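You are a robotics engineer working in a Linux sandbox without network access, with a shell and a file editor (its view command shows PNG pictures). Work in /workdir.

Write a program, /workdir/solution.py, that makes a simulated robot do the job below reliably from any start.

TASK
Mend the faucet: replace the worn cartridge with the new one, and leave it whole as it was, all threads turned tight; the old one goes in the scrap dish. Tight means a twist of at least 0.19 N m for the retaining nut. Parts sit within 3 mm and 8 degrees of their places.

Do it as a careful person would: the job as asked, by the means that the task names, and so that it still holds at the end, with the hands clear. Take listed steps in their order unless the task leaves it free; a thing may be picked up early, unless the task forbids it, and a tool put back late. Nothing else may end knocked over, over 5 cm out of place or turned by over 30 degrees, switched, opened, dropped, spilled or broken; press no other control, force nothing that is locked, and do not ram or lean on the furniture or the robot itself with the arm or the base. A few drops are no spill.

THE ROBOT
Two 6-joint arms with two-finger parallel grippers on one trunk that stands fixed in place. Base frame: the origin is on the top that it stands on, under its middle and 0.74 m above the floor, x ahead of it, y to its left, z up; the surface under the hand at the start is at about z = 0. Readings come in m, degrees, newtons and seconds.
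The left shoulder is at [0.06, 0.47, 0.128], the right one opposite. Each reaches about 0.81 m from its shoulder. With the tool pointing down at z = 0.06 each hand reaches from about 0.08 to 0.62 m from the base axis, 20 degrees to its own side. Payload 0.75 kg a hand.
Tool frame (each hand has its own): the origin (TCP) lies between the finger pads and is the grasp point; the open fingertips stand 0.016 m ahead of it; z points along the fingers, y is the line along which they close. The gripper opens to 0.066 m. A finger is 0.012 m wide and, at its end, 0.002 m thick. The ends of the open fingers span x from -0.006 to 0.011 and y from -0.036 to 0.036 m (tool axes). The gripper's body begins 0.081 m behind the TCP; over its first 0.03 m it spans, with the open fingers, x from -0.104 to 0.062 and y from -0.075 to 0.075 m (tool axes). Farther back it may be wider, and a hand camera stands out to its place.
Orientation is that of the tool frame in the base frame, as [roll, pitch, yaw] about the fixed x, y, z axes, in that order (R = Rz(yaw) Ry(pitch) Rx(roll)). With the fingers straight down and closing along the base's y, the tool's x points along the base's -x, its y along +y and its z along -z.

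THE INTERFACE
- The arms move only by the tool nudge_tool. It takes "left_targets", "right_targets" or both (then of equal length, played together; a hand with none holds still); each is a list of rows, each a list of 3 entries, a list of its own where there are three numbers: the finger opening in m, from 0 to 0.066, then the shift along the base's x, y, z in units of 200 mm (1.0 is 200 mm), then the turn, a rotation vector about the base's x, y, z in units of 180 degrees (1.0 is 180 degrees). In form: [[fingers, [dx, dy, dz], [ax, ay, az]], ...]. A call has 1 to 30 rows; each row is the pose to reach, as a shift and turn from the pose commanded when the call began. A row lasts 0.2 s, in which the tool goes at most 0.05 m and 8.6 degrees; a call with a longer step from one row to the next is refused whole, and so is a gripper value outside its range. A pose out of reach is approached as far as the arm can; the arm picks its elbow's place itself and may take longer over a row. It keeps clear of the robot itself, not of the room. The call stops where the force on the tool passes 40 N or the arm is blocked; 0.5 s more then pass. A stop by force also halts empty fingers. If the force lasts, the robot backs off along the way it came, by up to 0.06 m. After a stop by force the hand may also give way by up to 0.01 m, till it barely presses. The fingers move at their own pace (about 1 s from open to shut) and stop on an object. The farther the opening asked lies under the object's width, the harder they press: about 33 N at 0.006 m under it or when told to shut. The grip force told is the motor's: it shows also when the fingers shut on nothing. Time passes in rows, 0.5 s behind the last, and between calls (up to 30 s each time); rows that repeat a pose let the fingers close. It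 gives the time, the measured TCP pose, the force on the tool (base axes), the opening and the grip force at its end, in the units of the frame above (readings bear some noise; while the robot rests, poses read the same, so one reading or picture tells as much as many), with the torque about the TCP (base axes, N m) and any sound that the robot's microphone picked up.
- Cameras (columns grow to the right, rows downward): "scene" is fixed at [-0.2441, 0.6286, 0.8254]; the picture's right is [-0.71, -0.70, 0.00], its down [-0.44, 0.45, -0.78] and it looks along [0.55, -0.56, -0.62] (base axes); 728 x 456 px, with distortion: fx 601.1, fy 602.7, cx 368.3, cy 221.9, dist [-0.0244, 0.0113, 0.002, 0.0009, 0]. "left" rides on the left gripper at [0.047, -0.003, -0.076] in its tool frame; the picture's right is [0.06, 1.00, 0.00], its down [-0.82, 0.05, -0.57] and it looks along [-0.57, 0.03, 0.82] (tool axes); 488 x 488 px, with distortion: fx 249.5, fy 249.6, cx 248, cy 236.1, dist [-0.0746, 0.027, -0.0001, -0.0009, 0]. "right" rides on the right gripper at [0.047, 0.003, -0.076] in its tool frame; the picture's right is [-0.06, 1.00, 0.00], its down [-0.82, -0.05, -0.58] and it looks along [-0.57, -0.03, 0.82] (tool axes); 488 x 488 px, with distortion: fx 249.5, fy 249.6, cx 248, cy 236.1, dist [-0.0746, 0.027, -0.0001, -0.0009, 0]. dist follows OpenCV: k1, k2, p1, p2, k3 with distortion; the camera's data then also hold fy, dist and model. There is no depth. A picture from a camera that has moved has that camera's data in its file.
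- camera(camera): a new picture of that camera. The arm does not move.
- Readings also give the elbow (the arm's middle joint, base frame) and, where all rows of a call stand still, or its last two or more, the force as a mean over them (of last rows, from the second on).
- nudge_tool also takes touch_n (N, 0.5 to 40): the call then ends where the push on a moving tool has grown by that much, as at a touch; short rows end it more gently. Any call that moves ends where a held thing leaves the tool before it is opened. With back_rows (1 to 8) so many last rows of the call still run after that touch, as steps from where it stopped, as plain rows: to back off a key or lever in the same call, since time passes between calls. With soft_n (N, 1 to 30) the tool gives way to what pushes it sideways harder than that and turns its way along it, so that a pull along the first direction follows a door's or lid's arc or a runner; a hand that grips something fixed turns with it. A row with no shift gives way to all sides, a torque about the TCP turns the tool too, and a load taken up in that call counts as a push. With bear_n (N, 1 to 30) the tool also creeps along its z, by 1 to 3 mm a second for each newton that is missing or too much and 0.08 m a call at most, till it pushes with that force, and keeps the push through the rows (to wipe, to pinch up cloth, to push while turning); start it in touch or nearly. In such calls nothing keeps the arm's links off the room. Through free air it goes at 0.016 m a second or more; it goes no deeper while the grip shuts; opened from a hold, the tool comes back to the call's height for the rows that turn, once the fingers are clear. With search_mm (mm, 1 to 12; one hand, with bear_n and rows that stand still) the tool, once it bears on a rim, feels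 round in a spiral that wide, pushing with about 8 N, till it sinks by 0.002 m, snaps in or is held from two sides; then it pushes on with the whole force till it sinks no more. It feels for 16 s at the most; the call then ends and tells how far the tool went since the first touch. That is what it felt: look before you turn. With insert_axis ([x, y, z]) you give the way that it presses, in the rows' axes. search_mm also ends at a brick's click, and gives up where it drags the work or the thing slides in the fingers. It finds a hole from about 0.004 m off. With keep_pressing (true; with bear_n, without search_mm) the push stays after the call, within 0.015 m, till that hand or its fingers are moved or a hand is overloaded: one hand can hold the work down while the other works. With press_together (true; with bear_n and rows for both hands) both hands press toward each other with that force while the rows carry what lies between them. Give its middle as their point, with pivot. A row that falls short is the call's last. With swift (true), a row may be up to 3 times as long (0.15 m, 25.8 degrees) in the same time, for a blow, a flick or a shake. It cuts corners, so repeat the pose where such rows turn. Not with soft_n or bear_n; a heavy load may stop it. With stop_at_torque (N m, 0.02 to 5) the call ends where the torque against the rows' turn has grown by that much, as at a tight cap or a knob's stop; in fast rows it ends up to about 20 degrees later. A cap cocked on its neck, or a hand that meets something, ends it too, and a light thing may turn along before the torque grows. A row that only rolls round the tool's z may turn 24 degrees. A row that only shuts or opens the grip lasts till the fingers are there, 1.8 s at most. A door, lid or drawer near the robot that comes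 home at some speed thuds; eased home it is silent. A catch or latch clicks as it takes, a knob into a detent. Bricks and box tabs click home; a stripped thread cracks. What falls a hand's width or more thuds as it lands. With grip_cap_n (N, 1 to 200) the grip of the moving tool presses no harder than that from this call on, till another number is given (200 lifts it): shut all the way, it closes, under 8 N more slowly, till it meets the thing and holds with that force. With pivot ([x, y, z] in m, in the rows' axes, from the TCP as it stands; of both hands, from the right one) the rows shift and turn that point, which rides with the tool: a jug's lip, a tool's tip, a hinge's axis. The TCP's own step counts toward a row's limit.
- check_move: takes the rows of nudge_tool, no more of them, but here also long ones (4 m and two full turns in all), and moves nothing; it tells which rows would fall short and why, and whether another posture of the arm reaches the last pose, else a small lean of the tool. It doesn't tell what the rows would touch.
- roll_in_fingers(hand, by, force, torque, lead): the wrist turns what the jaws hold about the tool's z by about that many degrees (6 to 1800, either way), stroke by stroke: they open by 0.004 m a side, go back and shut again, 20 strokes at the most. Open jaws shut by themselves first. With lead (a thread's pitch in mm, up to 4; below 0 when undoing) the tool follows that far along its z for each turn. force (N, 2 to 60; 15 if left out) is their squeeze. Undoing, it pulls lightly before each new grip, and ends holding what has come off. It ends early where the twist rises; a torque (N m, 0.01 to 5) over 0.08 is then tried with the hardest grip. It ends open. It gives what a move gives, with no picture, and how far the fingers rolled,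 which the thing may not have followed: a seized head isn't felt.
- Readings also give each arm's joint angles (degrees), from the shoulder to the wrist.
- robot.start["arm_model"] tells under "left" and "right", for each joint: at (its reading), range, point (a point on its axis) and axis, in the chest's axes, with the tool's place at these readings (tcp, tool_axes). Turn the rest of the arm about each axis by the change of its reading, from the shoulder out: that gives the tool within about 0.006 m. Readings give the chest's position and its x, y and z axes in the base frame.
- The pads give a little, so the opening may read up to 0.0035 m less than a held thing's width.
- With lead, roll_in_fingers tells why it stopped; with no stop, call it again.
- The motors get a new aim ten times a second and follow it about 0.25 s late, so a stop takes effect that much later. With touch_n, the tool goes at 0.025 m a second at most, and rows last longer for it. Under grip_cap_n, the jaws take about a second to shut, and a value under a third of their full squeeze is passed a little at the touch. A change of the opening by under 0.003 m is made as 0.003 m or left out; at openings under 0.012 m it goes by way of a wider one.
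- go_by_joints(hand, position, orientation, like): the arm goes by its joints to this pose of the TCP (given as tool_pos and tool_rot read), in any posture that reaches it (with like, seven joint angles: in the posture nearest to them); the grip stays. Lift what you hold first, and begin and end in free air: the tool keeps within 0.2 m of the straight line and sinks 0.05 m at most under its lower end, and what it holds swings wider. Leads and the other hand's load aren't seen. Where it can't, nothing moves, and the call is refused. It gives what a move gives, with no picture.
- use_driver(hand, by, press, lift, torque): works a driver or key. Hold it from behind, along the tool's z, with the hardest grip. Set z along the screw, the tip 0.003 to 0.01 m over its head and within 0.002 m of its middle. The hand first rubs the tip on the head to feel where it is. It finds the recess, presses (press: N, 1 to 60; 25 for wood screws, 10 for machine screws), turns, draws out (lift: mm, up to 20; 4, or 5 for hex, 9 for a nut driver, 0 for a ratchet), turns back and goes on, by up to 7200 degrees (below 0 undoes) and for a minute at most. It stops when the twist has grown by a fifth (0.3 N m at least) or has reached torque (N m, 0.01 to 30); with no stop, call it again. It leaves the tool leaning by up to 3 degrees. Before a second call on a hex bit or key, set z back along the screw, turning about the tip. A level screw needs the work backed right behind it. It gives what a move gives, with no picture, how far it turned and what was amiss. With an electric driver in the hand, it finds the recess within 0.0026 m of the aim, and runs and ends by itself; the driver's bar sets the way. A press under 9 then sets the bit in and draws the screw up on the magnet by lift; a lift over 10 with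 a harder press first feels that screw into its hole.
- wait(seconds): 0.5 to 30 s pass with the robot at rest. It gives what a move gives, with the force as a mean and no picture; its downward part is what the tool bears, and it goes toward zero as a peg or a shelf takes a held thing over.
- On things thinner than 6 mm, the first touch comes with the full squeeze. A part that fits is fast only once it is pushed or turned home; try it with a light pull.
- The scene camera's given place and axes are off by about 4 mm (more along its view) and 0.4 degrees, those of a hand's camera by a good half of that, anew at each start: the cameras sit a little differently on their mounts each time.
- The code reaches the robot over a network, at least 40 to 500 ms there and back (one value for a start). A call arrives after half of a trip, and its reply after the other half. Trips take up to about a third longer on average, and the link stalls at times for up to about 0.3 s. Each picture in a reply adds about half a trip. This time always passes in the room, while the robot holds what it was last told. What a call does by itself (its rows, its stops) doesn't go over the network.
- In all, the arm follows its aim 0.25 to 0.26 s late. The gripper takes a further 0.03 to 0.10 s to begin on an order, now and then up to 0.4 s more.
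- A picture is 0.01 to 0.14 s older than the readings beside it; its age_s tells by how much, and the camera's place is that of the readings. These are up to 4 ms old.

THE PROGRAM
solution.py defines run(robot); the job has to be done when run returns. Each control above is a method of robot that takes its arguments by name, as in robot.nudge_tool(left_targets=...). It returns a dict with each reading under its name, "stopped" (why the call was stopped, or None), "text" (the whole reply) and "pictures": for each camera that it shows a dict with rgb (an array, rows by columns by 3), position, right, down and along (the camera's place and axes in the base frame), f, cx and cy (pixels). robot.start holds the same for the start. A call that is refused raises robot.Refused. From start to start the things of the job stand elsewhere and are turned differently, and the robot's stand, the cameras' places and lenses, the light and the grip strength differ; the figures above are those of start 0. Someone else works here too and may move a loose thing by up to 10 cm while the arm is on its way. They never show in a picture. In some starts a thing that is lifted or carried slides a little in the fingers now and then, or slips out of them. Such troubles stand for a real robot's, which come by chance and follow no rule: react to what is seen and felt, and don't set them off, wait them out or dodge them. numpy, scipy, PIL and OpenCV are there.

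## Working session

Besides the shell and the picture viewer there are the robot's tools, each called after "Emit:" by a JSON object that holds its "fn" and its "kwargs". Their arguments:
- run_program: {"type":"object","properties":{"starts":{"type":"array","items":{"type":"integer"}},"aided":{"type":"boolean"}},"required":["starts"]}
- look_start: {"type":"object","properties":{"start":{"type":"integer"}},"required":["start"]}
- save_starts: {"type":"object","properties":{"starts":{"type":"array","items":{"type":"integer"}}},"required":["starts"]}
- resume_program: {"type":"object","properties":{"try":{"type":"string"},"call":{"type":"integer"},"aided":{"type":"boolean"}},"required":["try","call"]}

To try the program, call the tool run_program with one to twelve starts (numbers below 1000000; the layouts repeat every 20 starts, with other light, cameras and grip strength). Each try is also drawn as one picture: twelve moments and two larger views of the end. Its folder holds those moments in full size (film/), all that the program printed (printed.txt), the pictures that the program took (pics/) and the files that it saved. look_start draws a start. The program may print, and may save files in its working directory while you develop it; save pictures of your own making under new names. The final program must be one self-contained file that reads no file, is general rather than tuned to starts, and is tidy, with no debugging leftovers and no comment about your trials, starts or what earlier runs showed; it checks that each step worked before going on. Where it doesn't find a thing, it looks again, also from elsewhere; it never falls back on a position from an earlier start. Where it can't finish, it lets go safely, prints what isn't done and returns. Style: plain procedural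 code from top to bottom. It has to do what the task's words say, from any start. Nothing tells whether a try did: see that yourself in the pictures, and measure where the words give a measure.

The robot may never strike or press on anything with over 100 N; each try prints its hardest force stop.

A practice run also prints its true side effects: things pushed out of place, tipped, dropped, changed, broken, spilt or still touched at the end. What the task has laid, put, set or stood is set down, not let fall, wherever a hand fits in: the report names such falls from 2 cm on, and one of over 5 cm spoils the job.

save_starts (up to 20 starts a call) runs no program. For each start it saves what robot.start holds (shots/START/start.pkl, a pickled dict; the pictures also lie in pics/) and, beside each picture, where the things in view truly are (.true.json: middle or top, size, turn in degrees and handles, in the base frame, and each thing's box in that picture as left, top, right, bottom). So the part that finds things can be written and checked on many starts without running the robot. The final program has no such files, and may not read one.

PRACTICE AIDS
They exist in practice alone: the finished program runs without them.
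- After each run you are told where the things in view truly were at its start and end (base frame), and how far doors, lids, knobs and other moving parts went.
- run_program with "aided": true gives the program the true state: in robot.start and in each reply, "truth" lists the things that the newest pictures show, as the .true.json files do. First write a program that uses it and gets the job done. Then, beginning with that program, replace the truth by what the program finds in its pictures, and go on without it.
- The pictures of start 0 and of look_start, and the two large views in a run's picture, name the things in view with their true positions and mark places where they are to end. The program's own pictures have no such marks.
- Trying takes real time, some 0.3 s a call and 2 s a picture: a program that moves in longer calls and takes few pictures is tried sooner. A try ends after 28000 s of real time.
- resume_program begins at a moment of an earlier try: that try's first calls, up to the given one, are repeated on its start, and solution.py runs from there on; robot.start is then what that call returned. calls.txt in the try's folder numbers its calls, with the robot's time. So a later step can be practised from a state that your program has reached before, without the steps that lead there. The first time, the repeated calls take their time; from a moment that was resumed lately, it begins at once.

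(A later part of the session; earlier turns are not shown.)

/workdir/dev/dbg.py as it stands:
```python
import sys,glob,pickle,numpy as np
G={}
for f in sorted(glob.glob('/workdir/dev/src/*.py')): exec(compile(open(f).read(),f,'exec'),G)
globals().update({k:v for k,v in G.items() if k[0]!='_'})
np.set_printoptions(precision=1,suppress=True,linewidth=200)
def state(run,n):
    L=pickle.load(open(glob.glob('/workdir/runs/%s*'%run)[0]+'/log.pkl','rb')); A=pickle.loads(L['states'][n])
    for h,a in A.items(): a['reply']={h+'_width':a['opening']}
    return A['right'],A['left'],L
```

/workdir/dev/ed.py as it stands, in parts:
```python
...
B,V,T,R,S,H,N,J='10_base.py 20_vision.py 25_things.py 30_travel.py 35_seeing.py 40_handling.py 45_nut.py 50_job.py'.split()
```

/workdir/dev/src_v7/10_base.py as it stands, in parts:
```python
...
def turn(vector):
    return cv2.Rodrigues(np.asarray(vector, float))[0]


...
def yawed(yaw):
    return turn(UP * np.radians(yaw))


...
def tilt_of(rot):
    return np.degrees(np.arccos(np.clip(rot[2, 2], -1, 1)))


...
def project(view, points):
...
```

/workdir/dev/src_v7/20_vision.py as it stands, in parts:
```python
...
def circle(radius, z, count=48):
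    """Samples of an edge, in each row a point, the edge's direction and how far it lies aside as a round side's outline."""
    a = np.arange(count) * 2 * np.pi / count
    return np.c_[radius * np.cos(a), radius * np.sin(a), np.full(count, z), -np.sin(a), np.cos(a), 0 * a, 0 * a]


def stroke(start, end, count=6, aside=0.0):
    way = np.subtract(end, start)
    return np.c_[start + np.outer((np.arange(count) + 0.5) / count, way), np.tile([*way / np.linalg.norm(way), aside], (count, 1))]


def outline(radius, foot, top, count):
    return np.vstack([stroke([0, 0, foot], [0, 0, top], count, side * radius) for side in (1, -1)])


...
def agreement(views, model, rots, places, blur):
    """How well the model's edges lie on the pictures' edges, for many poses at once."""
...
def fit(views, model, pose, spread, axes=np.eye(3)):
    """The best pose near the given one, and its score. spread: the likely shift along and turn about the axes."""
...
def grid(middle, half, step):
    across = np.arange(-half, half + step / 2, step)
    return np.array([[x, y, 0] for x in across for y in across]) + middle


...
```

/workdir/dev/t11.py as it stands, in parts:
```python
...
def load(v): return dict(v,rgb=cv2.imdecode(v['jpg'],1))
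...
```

```bash
cd /workdir/runs/052_start164; ls pics | grep png | sed -n 120,175p | tr '\n' ' '; cat /workdir/dev/t10.py; cat /workdir/dev/harness.py; cat /workdir/dev/stub_faults.py
```

```text
585_left.png 588_left.png 590_left.png 592_left.png 594_left.png 597_left.png 604_left.png 605_left.png 608_left.png 610_left.png 612_left.png 613_left.png 617_left.png 619_left.png 621_left.png 624_left.png 626_left.png 628_left.png 630_left.png 634_left.png 638_left.png 641_left.png 643_left.png 645_left.png 648_left.png 650_left.png 652_left.png 654_left.png 658_left.png 661_right.png 664_right.png 666_right.png 668_right.png 671_right.png 673_right.png 676_right.png 678_right.png 681_right.png 686_right.png 689_right.png 691_right.png 693_right.png 694_right.png 697_right.png 699_right.png 701_right.png 704_right.png 706_right.png 708_right.png 710_right.png 713_right.png 717_left.png 720_left.png 722_left.png 724_left.png 727_left.png from dbg import *
import cv2
def crops(run,name,ks,half=60):
    L=pickle.load(open(glob.glob('/workdir/runs/%s*'%run)[0]+'/log.pkl','rb')); out=[]
    for k in ks:
        v=L['views'][k]; t=[t for n,t in L['views'][min(k+1,len(L['views'])-1)]['truth'].items() if name in n][0]; im=cv2.imdecode(v['jpg'],1)[...,::-1]
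        d=np.linalg.norm(t['centre']-v['pos']); half=int(250*0.06/d)
        x,y=np.clip(project(v,np.array(t['centre'])+[0.006,-0.005,0]).astype(int),0,487); im=np.pad(im,((200,200),(200,200),(0,0)))[y+200-half:y+200+half,x+200-half:x+200+half]
        im=(255*(cv2.resize(im,(260,260),interpolation=cv2.INTER_CUBIC)/255)**0.7).astype(np.uint8); out.append(cv2.putText(im,'%s v%d'%(run[-3:],k),(3,14),0,0.45,(0,255,255),1))
    return out
def save(a,cols):
    a=a+[a[0]*0]*(-len(a)%cols); cv2.imwrite('/workdir/v/a.png',np.vstack([np.hstack(a[i:i+cols]) for i in range(0,len(a),cols)]))
if __name__=='__main__':
    save(crops('039_start100','shroud',[28,29,30,38,39])+crops('039_start102','shroud',[28,29,30,31,32])+crops('038_start100','shroud',[34,35,36,37,38]),5)
"""Development: runs the source with a log of what it does."""
import sys,glob,pickle,traceback,os,time,zlib
import numpy as np, cv2
G={}
for _f in sorted(glob.glob('/workdir/dev/src/*.py')): exec(compile(open(_f).read(),_f,'exec'),G)
np.set_printoptions(precision=1,suppress=True,linewidth=220)
S=dict(n=0,depth=0,views=[],fits=[],truth={},arms={},robot=None)
STATES={}
FAULTS=[]
S['phase']=[]
LOG=open('log.txt','w')
def say(*a): print('%4d'%S['n'],' '*S['depth'],*a,file=LOG,flush=True)
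class Spy:
    def __init__(s,robot): s._r=robot; s.start=robot.start; s.Refused=robot.Refused; s.seen(robot.start)
    def seen(s,r):
        for t in r.get('truth') or []:
            if 'centre' not in t: continue
            old=S['truth'].get(t['name']); S['truth'][t['name']]=t
            a=[a for a in S['arms'].values() if a['held'] and a['held'] in t['name'] and a['hand']+'_tool_pos' in r and np.linalg.norm(np.subtract(r[a['hand']+'_tool_pos'],t['centre']))<0.085]
            if a:
                a=a[0]; h=a['hand']; R,p=G['forward'](a,G['inverse'](a,G['read_pose'](r,h),np.radians(r[h+'_joint angles'])[G['JOINTS']])+a['offset'])[:2]
                tl=np.degrees(np.arccos(min(1,(R@a['in hand'][0])[2,2]))); now=np.array([(p[2]-t['centre'][2])*1000,abs(t['tilt']-tl)]); last=S.get('rel')
                if tl<4 and (last is None or last[0]!=t['name'] or abs(now-last[1]).max()>2.2):
                    say('    H',t['name'],'below TCP %.1f'%now[0],'tilt',t['tilt'],'z',t['foot_top_z'][0],'w %.1f'%(1000*r[h+'_width']),'SLID' if last and last[0]==t['name'] else ''); S['rel']=t['name'],now
                continue
            if old and (np.linalg.norm(np.subtract(old['centre'],t['centre']))>0.0015 or abs(old['tilt']-t['tilt'])>1 or abs(old['yaw']-t['yaw'])>1.5):
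                say('    T',t['name'],t['centre'],t['yaw'],t['tilt'],t['foot_top_z'])
    def fault(s,k):
        h='right' if 'right_targets' in k else 'left'; a=S['arms'][h]; rows=k[h+'_targets']
        if not a['held']: S['way']=0; return
        name,way,when=FAULTS[0]
        if a['held']!=name or len(k)>1 or when not in S['phase']: return
        steps=S.get('way',0)+np.cumsum(0.2*np.linalg.norm(np.diff([[0,0,0]]+[r[1] for r in rows],axis=0),axis=1)); S['way']=steps[-1]
        if steps[-1]<way or len(rows)<4: return
        i=min(int(np.argmax(steps>=way)),25); FAULTS.pop(0); rows=[list(r) for r in (rows+rows[-1:]*4)[:i+4]]
        for r in rows[i:i+3]: r[0]=min(0.066,a['width']+0.009)
        rot0,pos0,_=G['forward'](a,a['aim']); r=s._r.nudge_tool(**{h+'_targets':rows}); s.seen(r)
        R,p=G['read_pose'](r,h); d=(p-pos0)/0.2-rows[-1][1]; t=G['turn_between'](R,G['turn'](np.pi*np.array(rows[-1][2]))@rot0)/np.pi
        r=dict(s._r.nudge_tool(**{h+'_targets':[[0,d.tolist(),t.tolist()]]*6})); S['n']+=1
        r['stopped']='injected slip of the '+name; return r
    def __getattr__(s,name):
        f=getattr(s._r,name)
        def g(**k):
            STATES[S['n']]=pickle.dumps({h:dict(a,robot=None,reply=None) for h,a in S['arms'].items()})
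            r=s.fault(k) if name=='nudge_tool' and FAULTS else None
            if r is None: r=f(**k)
            S['n']+=1; s.seen(r)
            if r.get('stopped'): say('    STOP',r['stopped'])
            if 'out of reach' in r.get('text',''): say('    SHORT',r['text'][r['text'].index('out of reach'):][:200].replace('\n',' '))
            if r.get('heard'): say('    HEARD',r['heard'])
            return r
        return g
def pose(p): return '%s y%.1f t%s'%(p[1]*1000,G['yaw_of'](p[0]),np.degrees(p[0][:2,2]))
def state(a):
    h=a['hand']; r=a['reply']
    return '%s F%s Mz %.2f w %.1f'%(pose(G['tool'](a)),np.array(r[h+'_ft_force']),r[h+'_moment'][2],r[h+'_width']*1000)
def short(x):
    if isinstance(x,str): return x
    if isinstance(x,(bool,np.bool_)): return str(x)
    if isinstance(x,(int,float)): return '%.4g'%x
    if isinstance(x,tuple) and len(x)==2 and isinstance(x[0],np.ndarray) and x[0].shape==(3,3): return pose(x)
    if isinstance(x,tuple) and all(isinstance(k,(int,float)) for k in x): return str(x)
    return ''
def wrap(name,before=False,after=True):
    if name not in G: return
    f=G[name]
    def g(*a,**k):
        head=name+'('+', '.join(filter(None,map(short,a)))+')'
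        if before: say(head,a[0]['hand']); S['depth']+=1
        S['phase'].append(name)
        try: r=f(*a,**k)
        finally: S['depth']-=before; S['phase'].pop()
        if after: say(head,'->',short(r),state(a[0]))
        return r
    G[name]=g
for n in 'pick park mount scrap tighten unscrew snap_on put_on search set_down survey take_off free_hand fetch'.split(): wrap(n,True,False)
for n in 'travel settle fingers lower roll lift_clear'.split(): wrap(n)
G['print']=lambda *a:(print(*a),say('!!',*a))
def _look(arm,f=G['look']):
    v=f(arm); v['k']=len(S['views']); S['views'].append(dict({k:v[k] for k in ('q','dist','lens','rot','pos')},jpg=cv2.imencode('.png',v['rgb'])[1],n=S['n'],hand=arm['hand'],tool=G['tool'](arm),held=arm['held'],inhand=arm.get('in hand'),truth=dict(S['truth']))); return v
G['look']=_look
quiet=[0]
def _fit(views,model,p,spread,*a,f=G['fit'],**k):
    r=f(views,model,p,spread,*a,**k)
    if not quiet[0]:
        say('  fit#%d v%s'%(len(S['fits']),[v['k'] for v in views]),len(model),'%.2f'%r[1],pose(r[0]),'d',(r[0][1]-p[1])*1000,'%.1f'%(G['yaw_of'](r[0][0]@p[0].T))); S['fits'].append(([v['k'] for v in views],model,p,r,spread))
    return r
G['fit']=_fit
def _sight(arm,name,views,spread,f=G['sight']):
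    r=f(arm,name,views,spread); p=arm['things'][name] if r else S['fits'][-1][3][0]
    say('  SIGHT',name,list(arm['stack'])[-1:] if name=='faucet' else '',len(views),bool(r),'%.2f'%G['agreement'](views,G['faucet_top'](arm)[0] if name=='faucet' else G['edges_of'](name,p[0]),p[0],p[1][None],0.7)[0]); return r
G['sight']=_sight
def _scan(views,model,*a,f=G['scan'],**k):
    quiet[0]=1; t=time.time(); r=f(views,model,*a,**k); quiet[0]=0
    say('  scan#%d v%s'%(len(S['fits']),[v['k'] for v in views]),len(model),'%.2f'%r[1],pose(r[0]),'%.1fs'%(time.time()-t)); S['fits'].append(([v['k'] for v in views],model,r[0],r,None)); return r
G['scan']=_scan
def _cal(arm,views,f=G['calibrate']):
    r=f(arm,views); say('  calibrate',r,np.degrees(arm['offset']),arm['mount'][3:]*1000,'table %.1f'%(arm['table']*1000))
    for v in views: S['views'][v['k']].update(rot=v['rot'],pos=v['pos'])
    return r
G['calibrate']=_cal
def _play(arm,path,free=True,*a,f=G['play'],**k):
    r=f(arm,path,free,*a,**k); m=np.linalg.norm(G['tool'](arm)[1]-G['forward'](arm,path[-1])[1])
    if free and m>0.008: say('    MISS %.1f'%(1000*m))
    return r
G['play']=_play
def _go(arm,*a,f=G['let_go']):
    S['rel']=None; return f(arm,*a)
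G['let_go']=_go
def _arm(robot,hand,f=G['make_arm']):
    S['arms'][hand]=f(robot,hand); return S['arms'][hand]
G['make_arm']=_arm
cv2.setNumThreads(1)
def _lower(arm,p,press,f=G['lower']):
    if press>0.004:
        T=S['truth']; n=[t for k,t in T.items() if arm['held'] in k and 'worn' not in k and 'old' not in k]; b=T.get('faucet body')
        v=G['look'](arm); n=[t for k,t in T.items() if arm['held'] in k and 'worn' not in k]
        if n and b:
            n=n[0]; a=np.radians(b['yaw']); ax=np.array(b['centre'][:2])+0.05*np.array([np.cos(a),np.sin(a)]); c=np.array(n['centre'][:2])
            if arm['held']=='handle': a=np.radians(n['yaw']); c=c+0.029*np.array([np.cos(a),np.sin(a)])
            R,tp=G['tool'](arm); R=G['yawed'](b['yaw']-G['yaw_of'](arm['things']['faucet'][0]))@R; est=G['chain'](G['tool'](arm),arm['in hand'])
            say('  ENTRY',arm['held'],'v%d'%v['k'],'true off',1000*R[:2,:2].T@(c-ax),'est',1000*R[:2,:2].T@(est[1]-p[1])[:2],'inhand',1000*arm['in hand'][1],'dyaw %.1f'%((n['yaw']-b['yaw']+180)%360-180),'tilt',n['tilt'],'z %.1f est %.1f'%(1000*n['foot_top_z'][0],1000*(est[1][2]-arm['things']['faucet'][1][2])))
    return f(arm,p,press)
G['lower']=_lower
def restore(robot,run,n):
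    L=pickle.load(open(glob.glob('/workdir/runs/%s*'%run)[0]+'/log.pkl','rb')); S['arms']=pickle.loads(L['states'][n]); S['n']=n
    for a in S['arms'].values(): a['robot']=robot; G['note'](a,robot.start)
    return S['arms']['right'],S['arms']['left']
def run(robot,job=None):
    t=time.time()
    try: (job or G['run'])(Spy(robot)); say('END'); [say('  F',t['name'],t['centre'],t['yaw'],t['tilt'],t['foot_top_z']) for t in S['truth'].values()]
    except Exception as e: say(traceback.format_exc()); print('FAILED',repr(e))
    print('calls',S['n'],'real %.0f s'%(time.time()-t))
    pickle.dump(dict(views=S['views'],fits=S['fits'],states=STATES,arms={h:dict(a,robot=None,reply=None) for h,a in S['arms'].items()}),open('log.pkl','wb'))
import sys,zlib; sys.path.insert(0,'/workdir/dev')
import numpy as np, harness as H
def run(robot):
    rng=np.random.default_rng(zlib.crc32(np.ascontiguousarray(robot.start['pictures']['scene']['rgb']).tobytes()))
    seq=[('handle','park'),('shroud','park'),('nut','park'),('ring','park'),('cartridge','scrap'),('cartridge','fetch'),('cartridge','mount'),('ring','mount'),('nut','mount'),('shroud','mount'),('handle','mount')]
    H.FAULTS[:]=[(seq[i][0],round(rng.uniform(0.05,0.24),3),seq[i][1]) for i in sorted(rng.choice(len(seq),3,replace=False))]
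    print(H.FAULTS); H.run(robot); print('left over',H.FAULTS)
```

```bash
cd /workdir/runs/052_start164; python -c "
import cv2,numpy as np
ks=[421,424,427,431,437,440,442,444]
ims=[cv2.putText(cv2.resize(cv2.imread('pics/%d_right.png'%k),(400,400)),str(k),(5,20),0,0.7,(0,255,255),2) for k in ks]
cv2.imwrite('/workdir/v/a.png',np.vstack([np.hstack(ims[:4]),np.hstack(ims[4:])]))"
```

```text
[ WARN:0@0.010] global loadsave.cpp:275 findDecoder imread_('pics/421_right.png'): can't open/read file: check file path/integrity
Traceback (most recent call last):
  File "<string>", line 4, in <module>
    ims=[cv2.putText(cv2.resize(cv2.imread('pics/%d_right.png'%k),(400,400)),str(k),(5,20),0,0.7,(0,255,255),2) for k in ks]
                     ~~~~~~~~~~^^^^^^^^^^^^^^^^^^^^^^^^^^^^^^^^^^^^^^^^^^^^^
cv2.error: OpenCV(4.12.0) /io/opencv/modules/imgproc/src/resize.cpp:4208: error: (-215:Assertion failed) !ssize.empty() in function 'resize'
```

View /workdir/v/a.png

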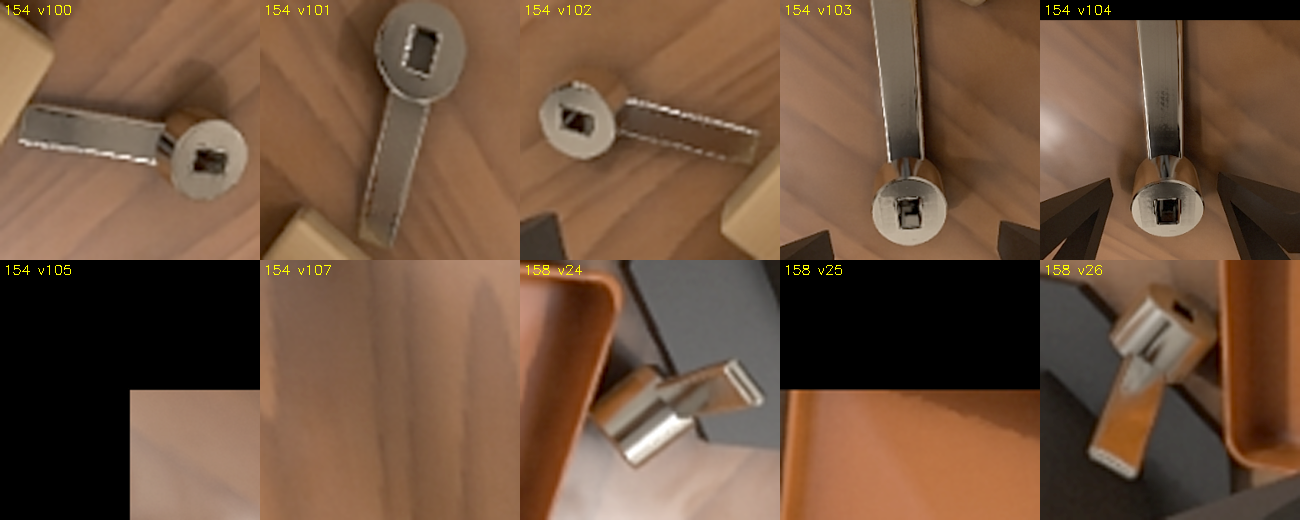

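```bash
cd /workdir/runs/052_start164; ls pics | grep png | awk -F_ '$1>=415 && $1<=480' | tr '\n' ' '; python -c "
import cv2,numpy as np,glob
fs=[f for f in sorted(glob.glob('pics/*_right.png')) if 420<=int(f[5:8])<=450][:8]
ims=[cv2.putText(cv2.resize(cv2.imread(f),(400,400)),f[5:8],(5,20),0,0.7,(0,255,255),2) for f in fs]
ims+=[ims[0]*0]*(8-len(ims))
cv2.imwrite('/workdir/v/a.png',np.vstack([np.hstack(ims[:4]),np.hstack(ims[4:])]))"
```

```text
443_right.png 446_right.png 449_right.png 451_right.png 455_right.png 471_right.png 474_right.png 477_right.png 
```

View /workdir/v/a.png

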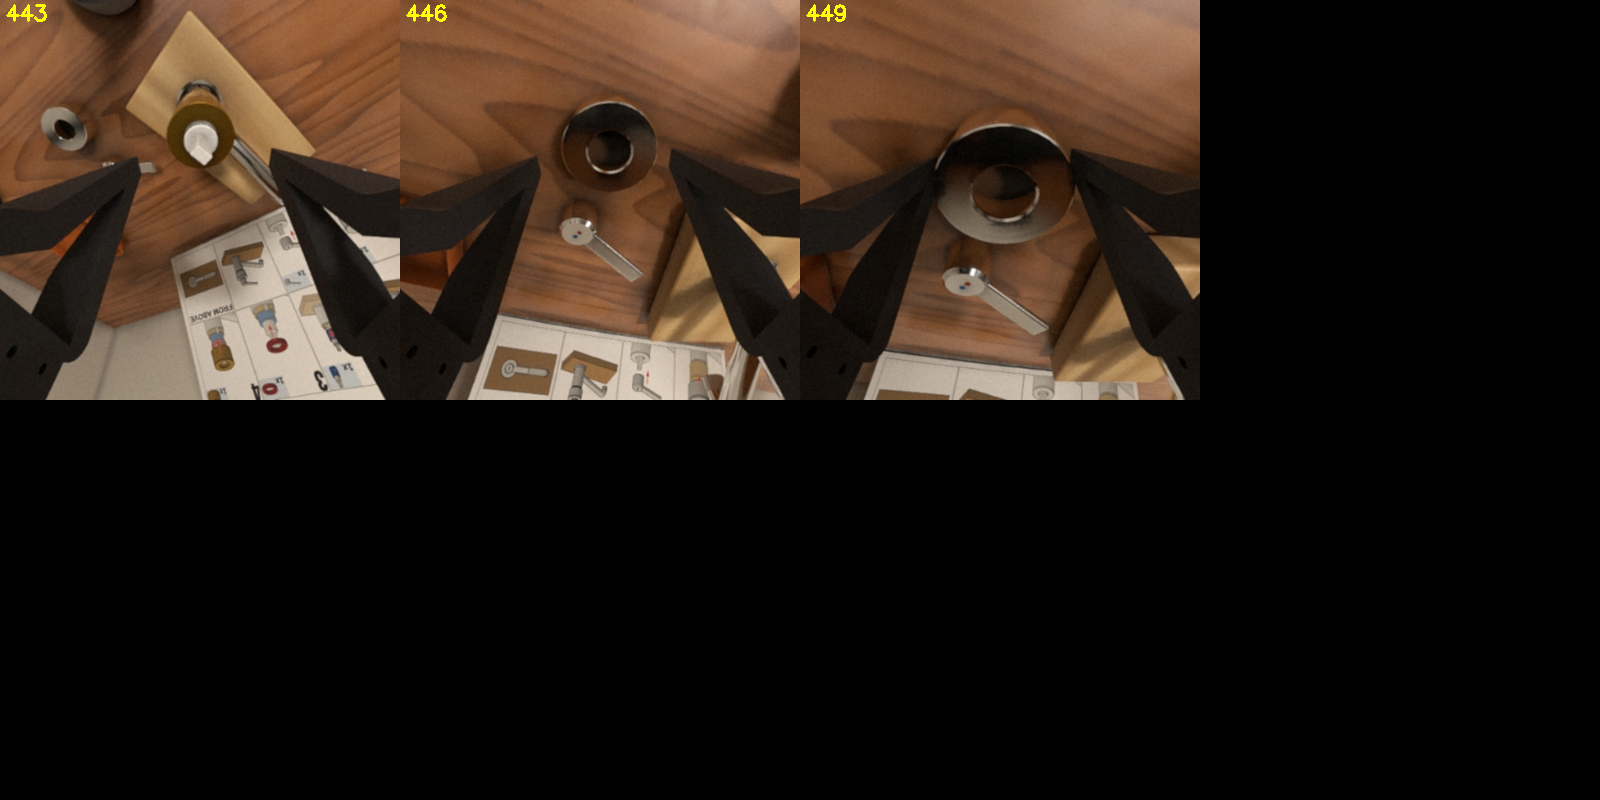

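```bash
cd /workdir/runs/052_start164; python -c "
import cv2,numpy as np,glob
fs=[f for f in sorted(glob.glob('pics/*_right.png')) if 470<=int(f[5:8])<=560][:12]
ims=[cv2.putText(cv2.resize(cv2.imread(f),(380,380)),f[5:8],(5,20),0,0.7,(0,255,255),2) for f in fs]
cv2.imwrite('/workdir/v/a.png',np.vstack([np.hstack(ims[i:i+4]) for i in (0,4,8)]))"
```

```text
(no output)
```

View /workdir/v/a.png

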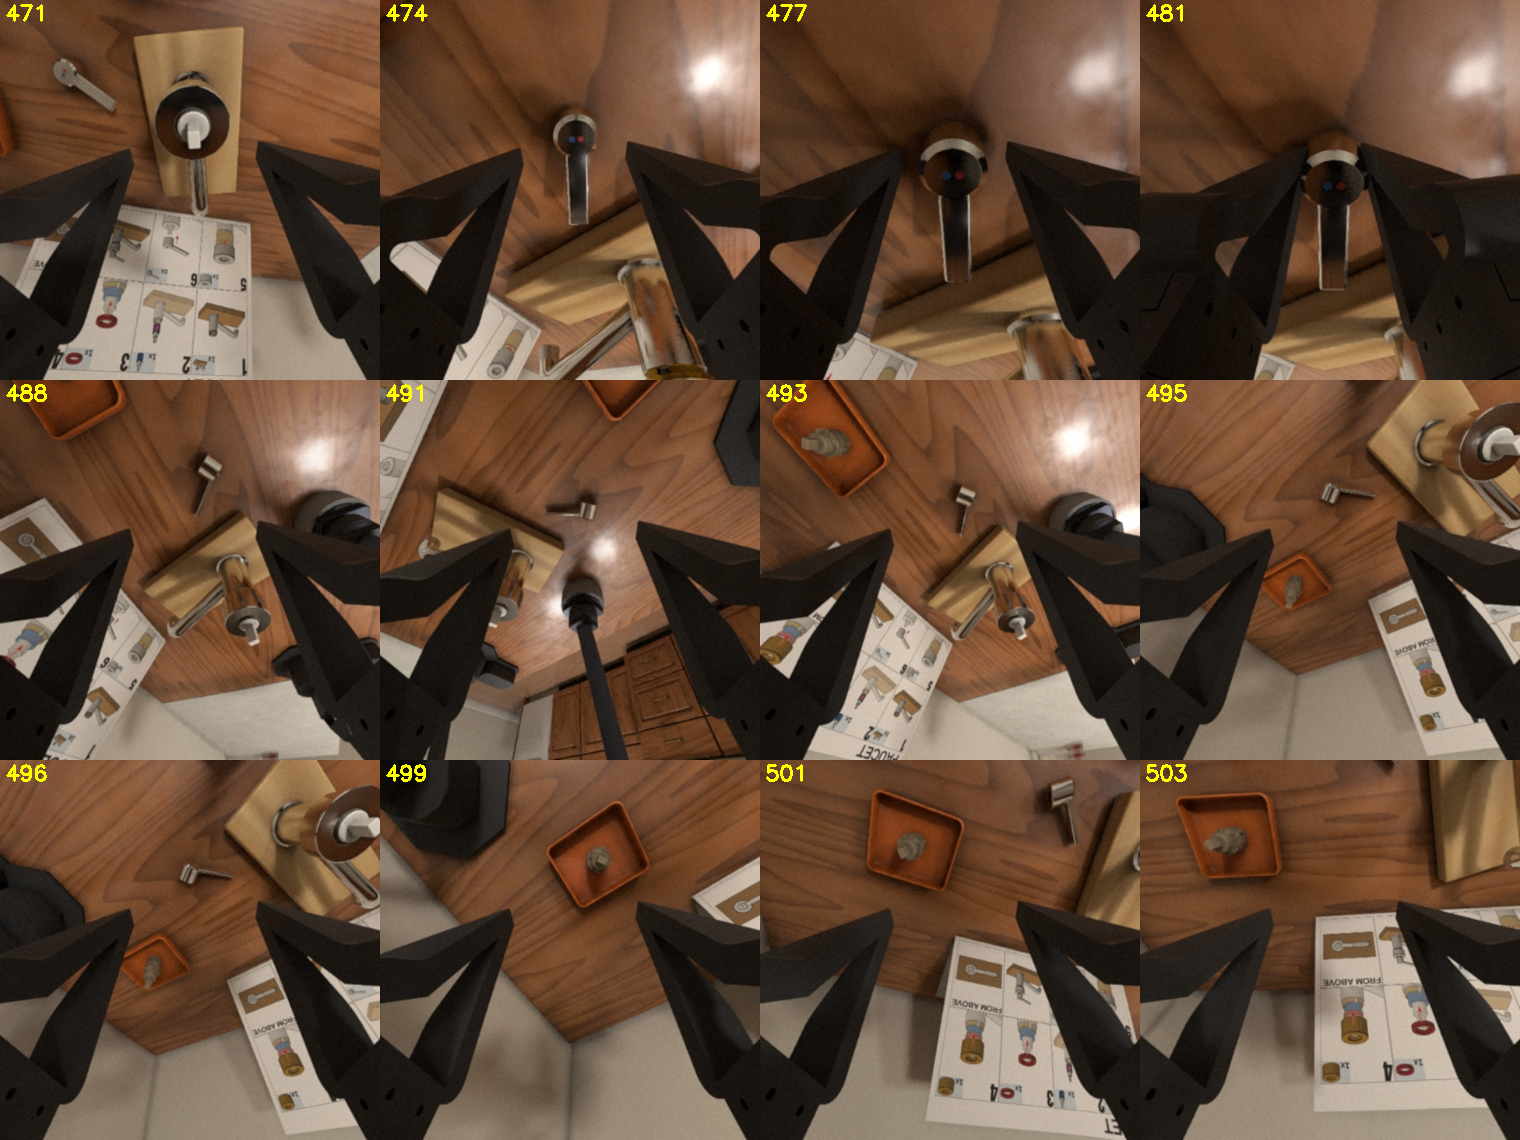

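Emit:
{"fn": "save_starts", "kwargs": {"starts": [164]}}

```text
shots/164: start.pkl, pics/000_scene.true.json, pics/000_right.true.json, pics/000_left.true.json
```

```bash
cd /workdir; cp solution.py dev/solution_052.py; cat dev/dbg.py; cat dev/ed.py; cat runs/051_start154/solution.py; cat > solution.py <<'E'
import sys,pickle; sys.path.insert(0,'/workdir/dev')
import numpy as np, harness as H
G=H.G
def job(spy):
    class R: start=pickle.load(open('/workdir/shots/164/start.pkl','rb'))
    right,left=G['make_arm'](R,'right'),G['make_arm'](R,'left')
    for a in (right,left):
        a['robot']=spy; G['note'](a,spy.start); a['aim']=a['q']+G['sag'](a,a['q'])
    G['swing'](right,G['own_side'](right,*G['HOME']))
    G['look_around'](right,left)
    right['stack'].pop('handle'); right['things'].pop('spare')
    t=[t for k,t in H.S['truth'].items() if 'handle' in k][0]; print(t)
    c=np.array([0.177,-0.131,right['table']+0.012])
    for yaw,lean in [(36,0),(126,0),(-54,0),(36,20),(90,25),(0,25),(-54,-25),(126,-25)]:
        rot=G['down'](yaw,lean); pose=(rot,c-0.06*rot[:,2]-0.0*rot[:,0])
        print(yaw,lean,G['room'](right,pose))
        if G['room'](right,pose)>0.012:
            G['travel'](right,pose); G['look'](right)
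    G['go_home'](right); G['look'](right)
def run(robot): H.run(robot,job)
E
```

```text
import sys,glob,pickle,numpy as np
G={}
for f in sorted(glob.glob('/workdir/dev/src/*.py')): exec(compile(open(f).read(),f,'exec'),G)
globals().update({k:v for k,v in G.items() if k[0]!='_'})
np.set_printoptions(precision=1,suppress=True,linewidth=200)
def state(run,n):
    L=pickle.load(open(glob.glob('/workdir/runs/%s*'%run)[0]+'/log.pkl','rb')); A=pickle.loads(L['states'][n])
    for h,a in A.items(): a['reply']={h+'_width':a['opening']}
    return A['right'],A['left'],L
def sub(f,a,b):
    s=open('/workdir/dev/src/'+f).read(); assert s.count(a)==1,(f,a,s.count(a)); open('/workdir/dev/src/'+f,'w').write(s.replace(a,b))
def between(f,a,b,new):
    s=open('/workdir/dev/src/'+f).read(); i=s.index(a); j=s.index(b,i) if b else len(s); open('/workdir/dev/src/'+f,'w').write(s[:i]+new+s[j:])
B,V,T,R,S,H,N,J='10_base.py 20_vision.py 25_things.py 30_travel.py 35_seeing.py 40_handling.py 45_nut.py 50_job.py'.split()
import sys; sys.path.insert(0,'/workdir/dev')
import harness as H, numpy as np
from harness import G
def run(robot):
    right,left=H.restore(robot,'049_start154',537)
    def job(spy):
        for a in (right,left): a['robot']=spy
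        G['search'](right,'handle',False)
        G['attempt'](G['put_on'],'handle',right,left)
    H.run(robot,job)
```

Emit:
{"fn": "resume_program", "kwargs": {"try": "052_start164", "call": 437, "aided": true}}

```text
start 164: the program ran to its end; ended at 866 s after 67 calls; force stops 0; side effects: none; picture: runs/054_start164/film.png
truly, at the start (base frame, m): faucet body middle [0.224, 0.029, 0.065], turned -162.0 degrees; new cartridge middle [0.253, 0.204, 0.042], turned -69.0 degrees; chrome shroud middle [0.177, 0.014, 0.143], turned -162.0 degrees; faucet handle middle [0.204, 0.022, 0.189], turned -162.0 degrees; worn cartridge middle [0.177, 0.014, 0.147], turned -162.0 degrees; scrap dish top [0.282, -0.329, 0.004], turned -91.0 degrees; scrap dish middle [0.282, -0.329, 0.014], turned -91.0 degrees; faucet leaflet middle [0.515, -0.004, 0.133], turned -88.0 degrees
truly, at the end (base frame, m): faucet body middle [0.224, 0.028, 0.065], turned -162.0 degrees; new cartridge middle [0.176, 0.013, 0.147], turned -162.0 degrees; chrome shroud middle [0.177, 0.012, 0.143], turned -164.0 degrees; faucet handle middle [0.177, -0.131, 0.012], turned -144.0 degrees; worn cartridge middle [0.283, -0.33, 0.046], turned -146.0 degrees; scrap dish top [0.282, -0.329, 0.004], turned -91.0 degrees; scrap dish middle [0.282, -0.329, 0.014], turned -91.0 degrees
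{'name': 'faucet handle', 'centre': [0.177, -0.131, 0.012], 'size': [0.09, 0.032, 0.039], 'yaw': -144.0, 'tilt': 84, 'foot_top_z': [-0.011, 0.035]}
36 0 0.042506756052243
126 0 0.026074393940951852
-54 0 0.04808149107296303
36 20 0.04457099292260701
90 25 0.0492827684024244
0 25 0.03274240404985771
-54 -25 0.05097324144938718
126 -25 0.003426735803137626
calls 67 real 76 s
```

```bash
cd /workdir/dev; cat > t20.py <<'E'
from dbg import *
import cv2
L=pickle.load(open('/workdir/runs/054_start164/log.pkl','rb')); A=L['arms']['right']
V=[dict(v,rgb=cv2.imdecode(v['jpg'],1)) for v in L['views']]
c=np.array([0.177,-0.131,A['table']+0.012]); out=[]
for k in range(20,len(V)-1):
    v=V[k]; x,y=project(v,c).astype(int); im=np.pad(v['rgb'][...,::-1],((200,200),(200,200),(0,0)))[y+90:y+310,x+90:x+310]
    out.append((255*(cv2.resize(im,(400,400),interpolation=cv2.INTER_CUBIC)/255)**0.7).astype(np.uint8))
out+=[out[0]*0]*(8-len(out))
cv2.imwrite('/workdir/v/a.png',np.vstack([np.hstack(out[:4]),np.hstack(out[4:])])); print(len(V),A['table'])
E
python t20.py
```

```text
28 0.002271519879863757
```

View /workdir/v/a.png

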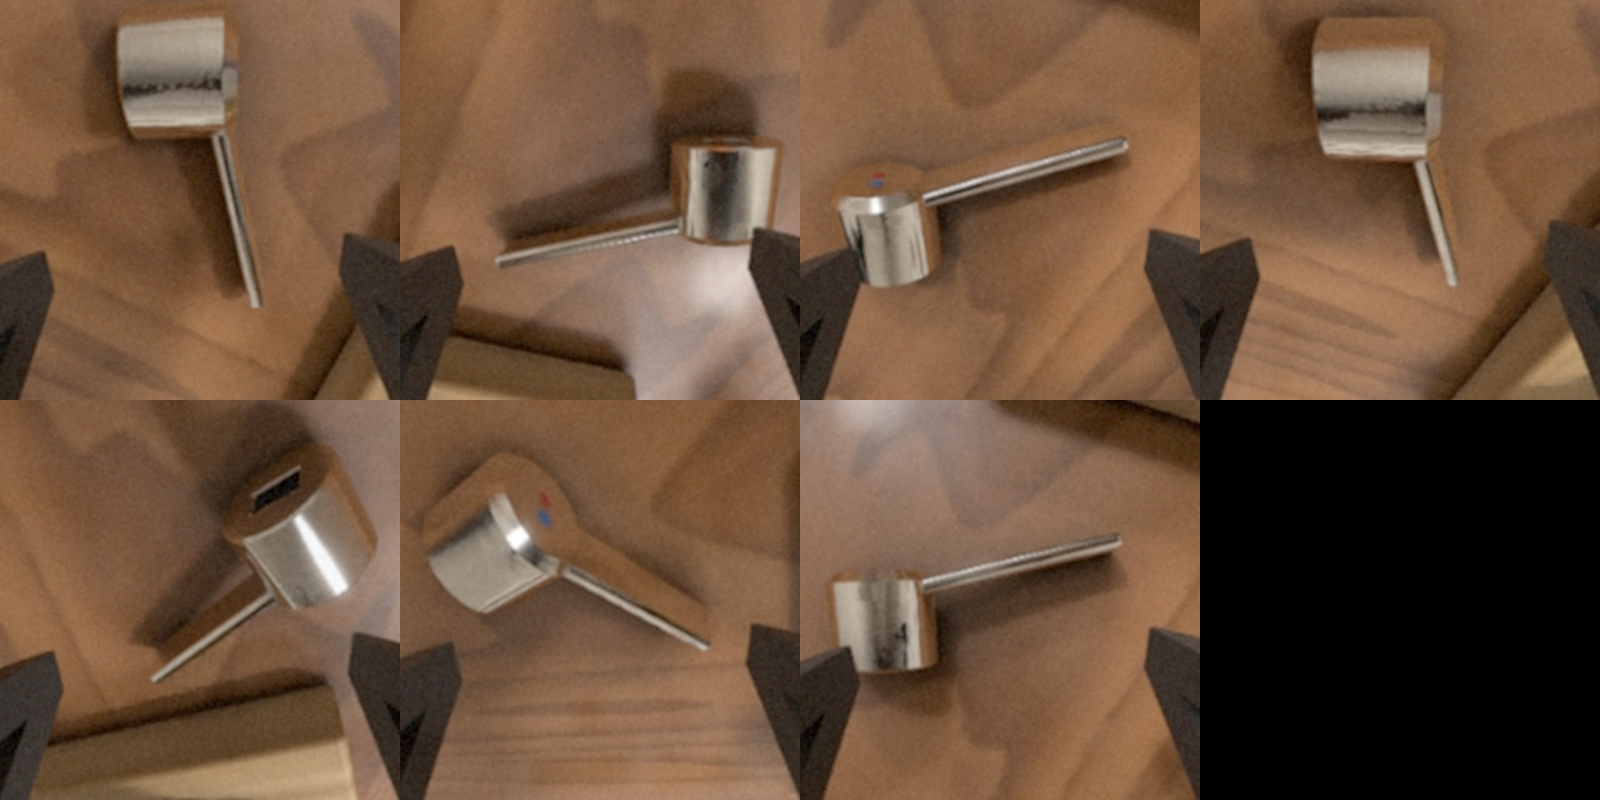

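```bash
cd /workdir/dev; export OMP_NUM_THREADS=1; cat > t21.py <<'E'
from dbg import *
import cv2
L=pickle.load(open('/workdir/runs/054_start164/log.pkl','rb')); A=L['arms']['right']
V=[dict(v,rgb=cv2.imdecode(v['jpg'],1)) for v in L['views']]
def M(lo=0.0228,hi=0.0268,r0=0.0155,r1=0.0158,z1=0.0245):
    return np.vstack([circle(r0,0,24),circle(r1,z1,24),outline(0.0157,0,0.0245,6)]+[stroke([-0.02,y,z],[-0.0725,y,z+0.009],14) for y in (0.008,-0.008) for z in (lo,hi)])
def vis(m,rot): return m[m[:,:2]@rot[2,:2]>-0.008]
vs=V[20:27]
best=[]
for s in (96,-96):
    rot=turn([0,np.radians(90),0])@yawed(s)
    for yaw in range(0,360,10):
        R=yawed(yaw)@rot; m=vis(M(),R)
        pl=grid(np.array([0.155,-0.135,A['table']+0.0158]),0.04,0.003)
        sc=agreement(vs,m[::2],R,pl,1.5); best.append((sc.max(),s,yaw,R,pl[sc.argmax()]))
best.sort(key=lambda b:-b[0]); print([(round(float(b[0]),2),b[1],b[2]) for b in best[:6]])
p=best[0][3:]; m=vis(M(),p[0])
for _ in range(3): p,s=fit(vs,m,p,[0.002,0.002,0.002,0.06,0.06,0.06])
print(s,p[1]*1000,A['table'],'tilt',tilt_of(p[0]),'up in part',p[0][2]*100)
for k,vals in dict(lo=np.arange(0.020,0.0255,0.0005),hi=np.arange(0.024,0.029,0.0005),r0=np.arange(0.014,0.017,0.0004),r1=np.arange(0.014,0.017,0.0004),z1=np.arange(0.022,0.029,0.0005)).items():
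    print(k,' '.join('%.1f:%.2f'%(1000*x,agreement(vs,vis(M(**{k:x}),p[0]),p[0],p[1][None],0.7)[0]) for x in vals))
print([round(float(agreement([v],m,p[0],p[1][None],0.7)[0]),2) for v in vs])
out=[]
for v in vs:
    x,y=project(v,np.array([0.177,-0.131,0.014])).astype(int); im=np.pad(v['rgb'][...,::-1],((200,200),(200,200),(0,0)))[y+90:y+310,x+90:x+310]
    im=(255*(cv2.resize(im,(400,400),interpolation=cv2.INTER_CUBIC)/255)**0.7).astype(np.uint8)
    for q in (project(v,m[:,:3]@p[0].T+p[1])-[x-110,y-110]+0.5)*400/220: cv2.circle(im,tuple(q.astype(int)),1,(0,255,0),-1)
    out.append(im)
out+=[out[0]*0]*(8-len(out))
cv2.imwrite('/workdir/v/a.png',np.vstack([np.hstack(out[:4]),np.hstack(out[4:])]))
E
python t21.py
```

```text
[(0.47, 96, 130), (0.45, 96, 120), (0.37, -96, 330), (0.33, -96, 320), (0.3, -96, 340), (0.27, -96, 310)]
0.70361350555126 [ 156.4 -166.5   16. ] 0.002271519879863757 tilt 83.94859252596326 up in part [13.7 98.5 10.5]
lo 20.0:0.52 20.5:0.52 21.0:0.53 21.5:0.57 22.0:0.63 22.5:0.69 23.0:0.70 23.5:0.68 24.0:0.65 24.5:0.63 25.0:0.64
hi 24.0:0.71 24.5:0.69 25.0:0.70 25.5:0.72 26.0:0.72 26.5:0.71 27.0:0.70 27.5:0.68 28.0:0.66 28.5:0.64 29.0:0.62
r0 14.0:0.65 14.4:0.66 14.8:0.68 15.2:0.70 15.6:0.70 16.0:0.70 16.4:0.68 16.8:0.66
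r1 14.0:0.67 14.4:0.67 14.8:0.69 15.2:0.70 15.6:0.71 16.0:0.69 16.4:0.67 16.8:0.65
z1 22.0:0.57 22.5:0.57 23.0:0.58 23.5:0.60 24.0:0.65 24.5:0.70 25.0:0.72 25.5:0.68 26.0:0.64 26.5:0.63 27.0:0.62 27.5:0.64 28.0:0.66 28.5:0.66 29.0:0.65
[0.65, 0.61, 0.66, 0.79, 0.69, 0.98, 0.54]
```

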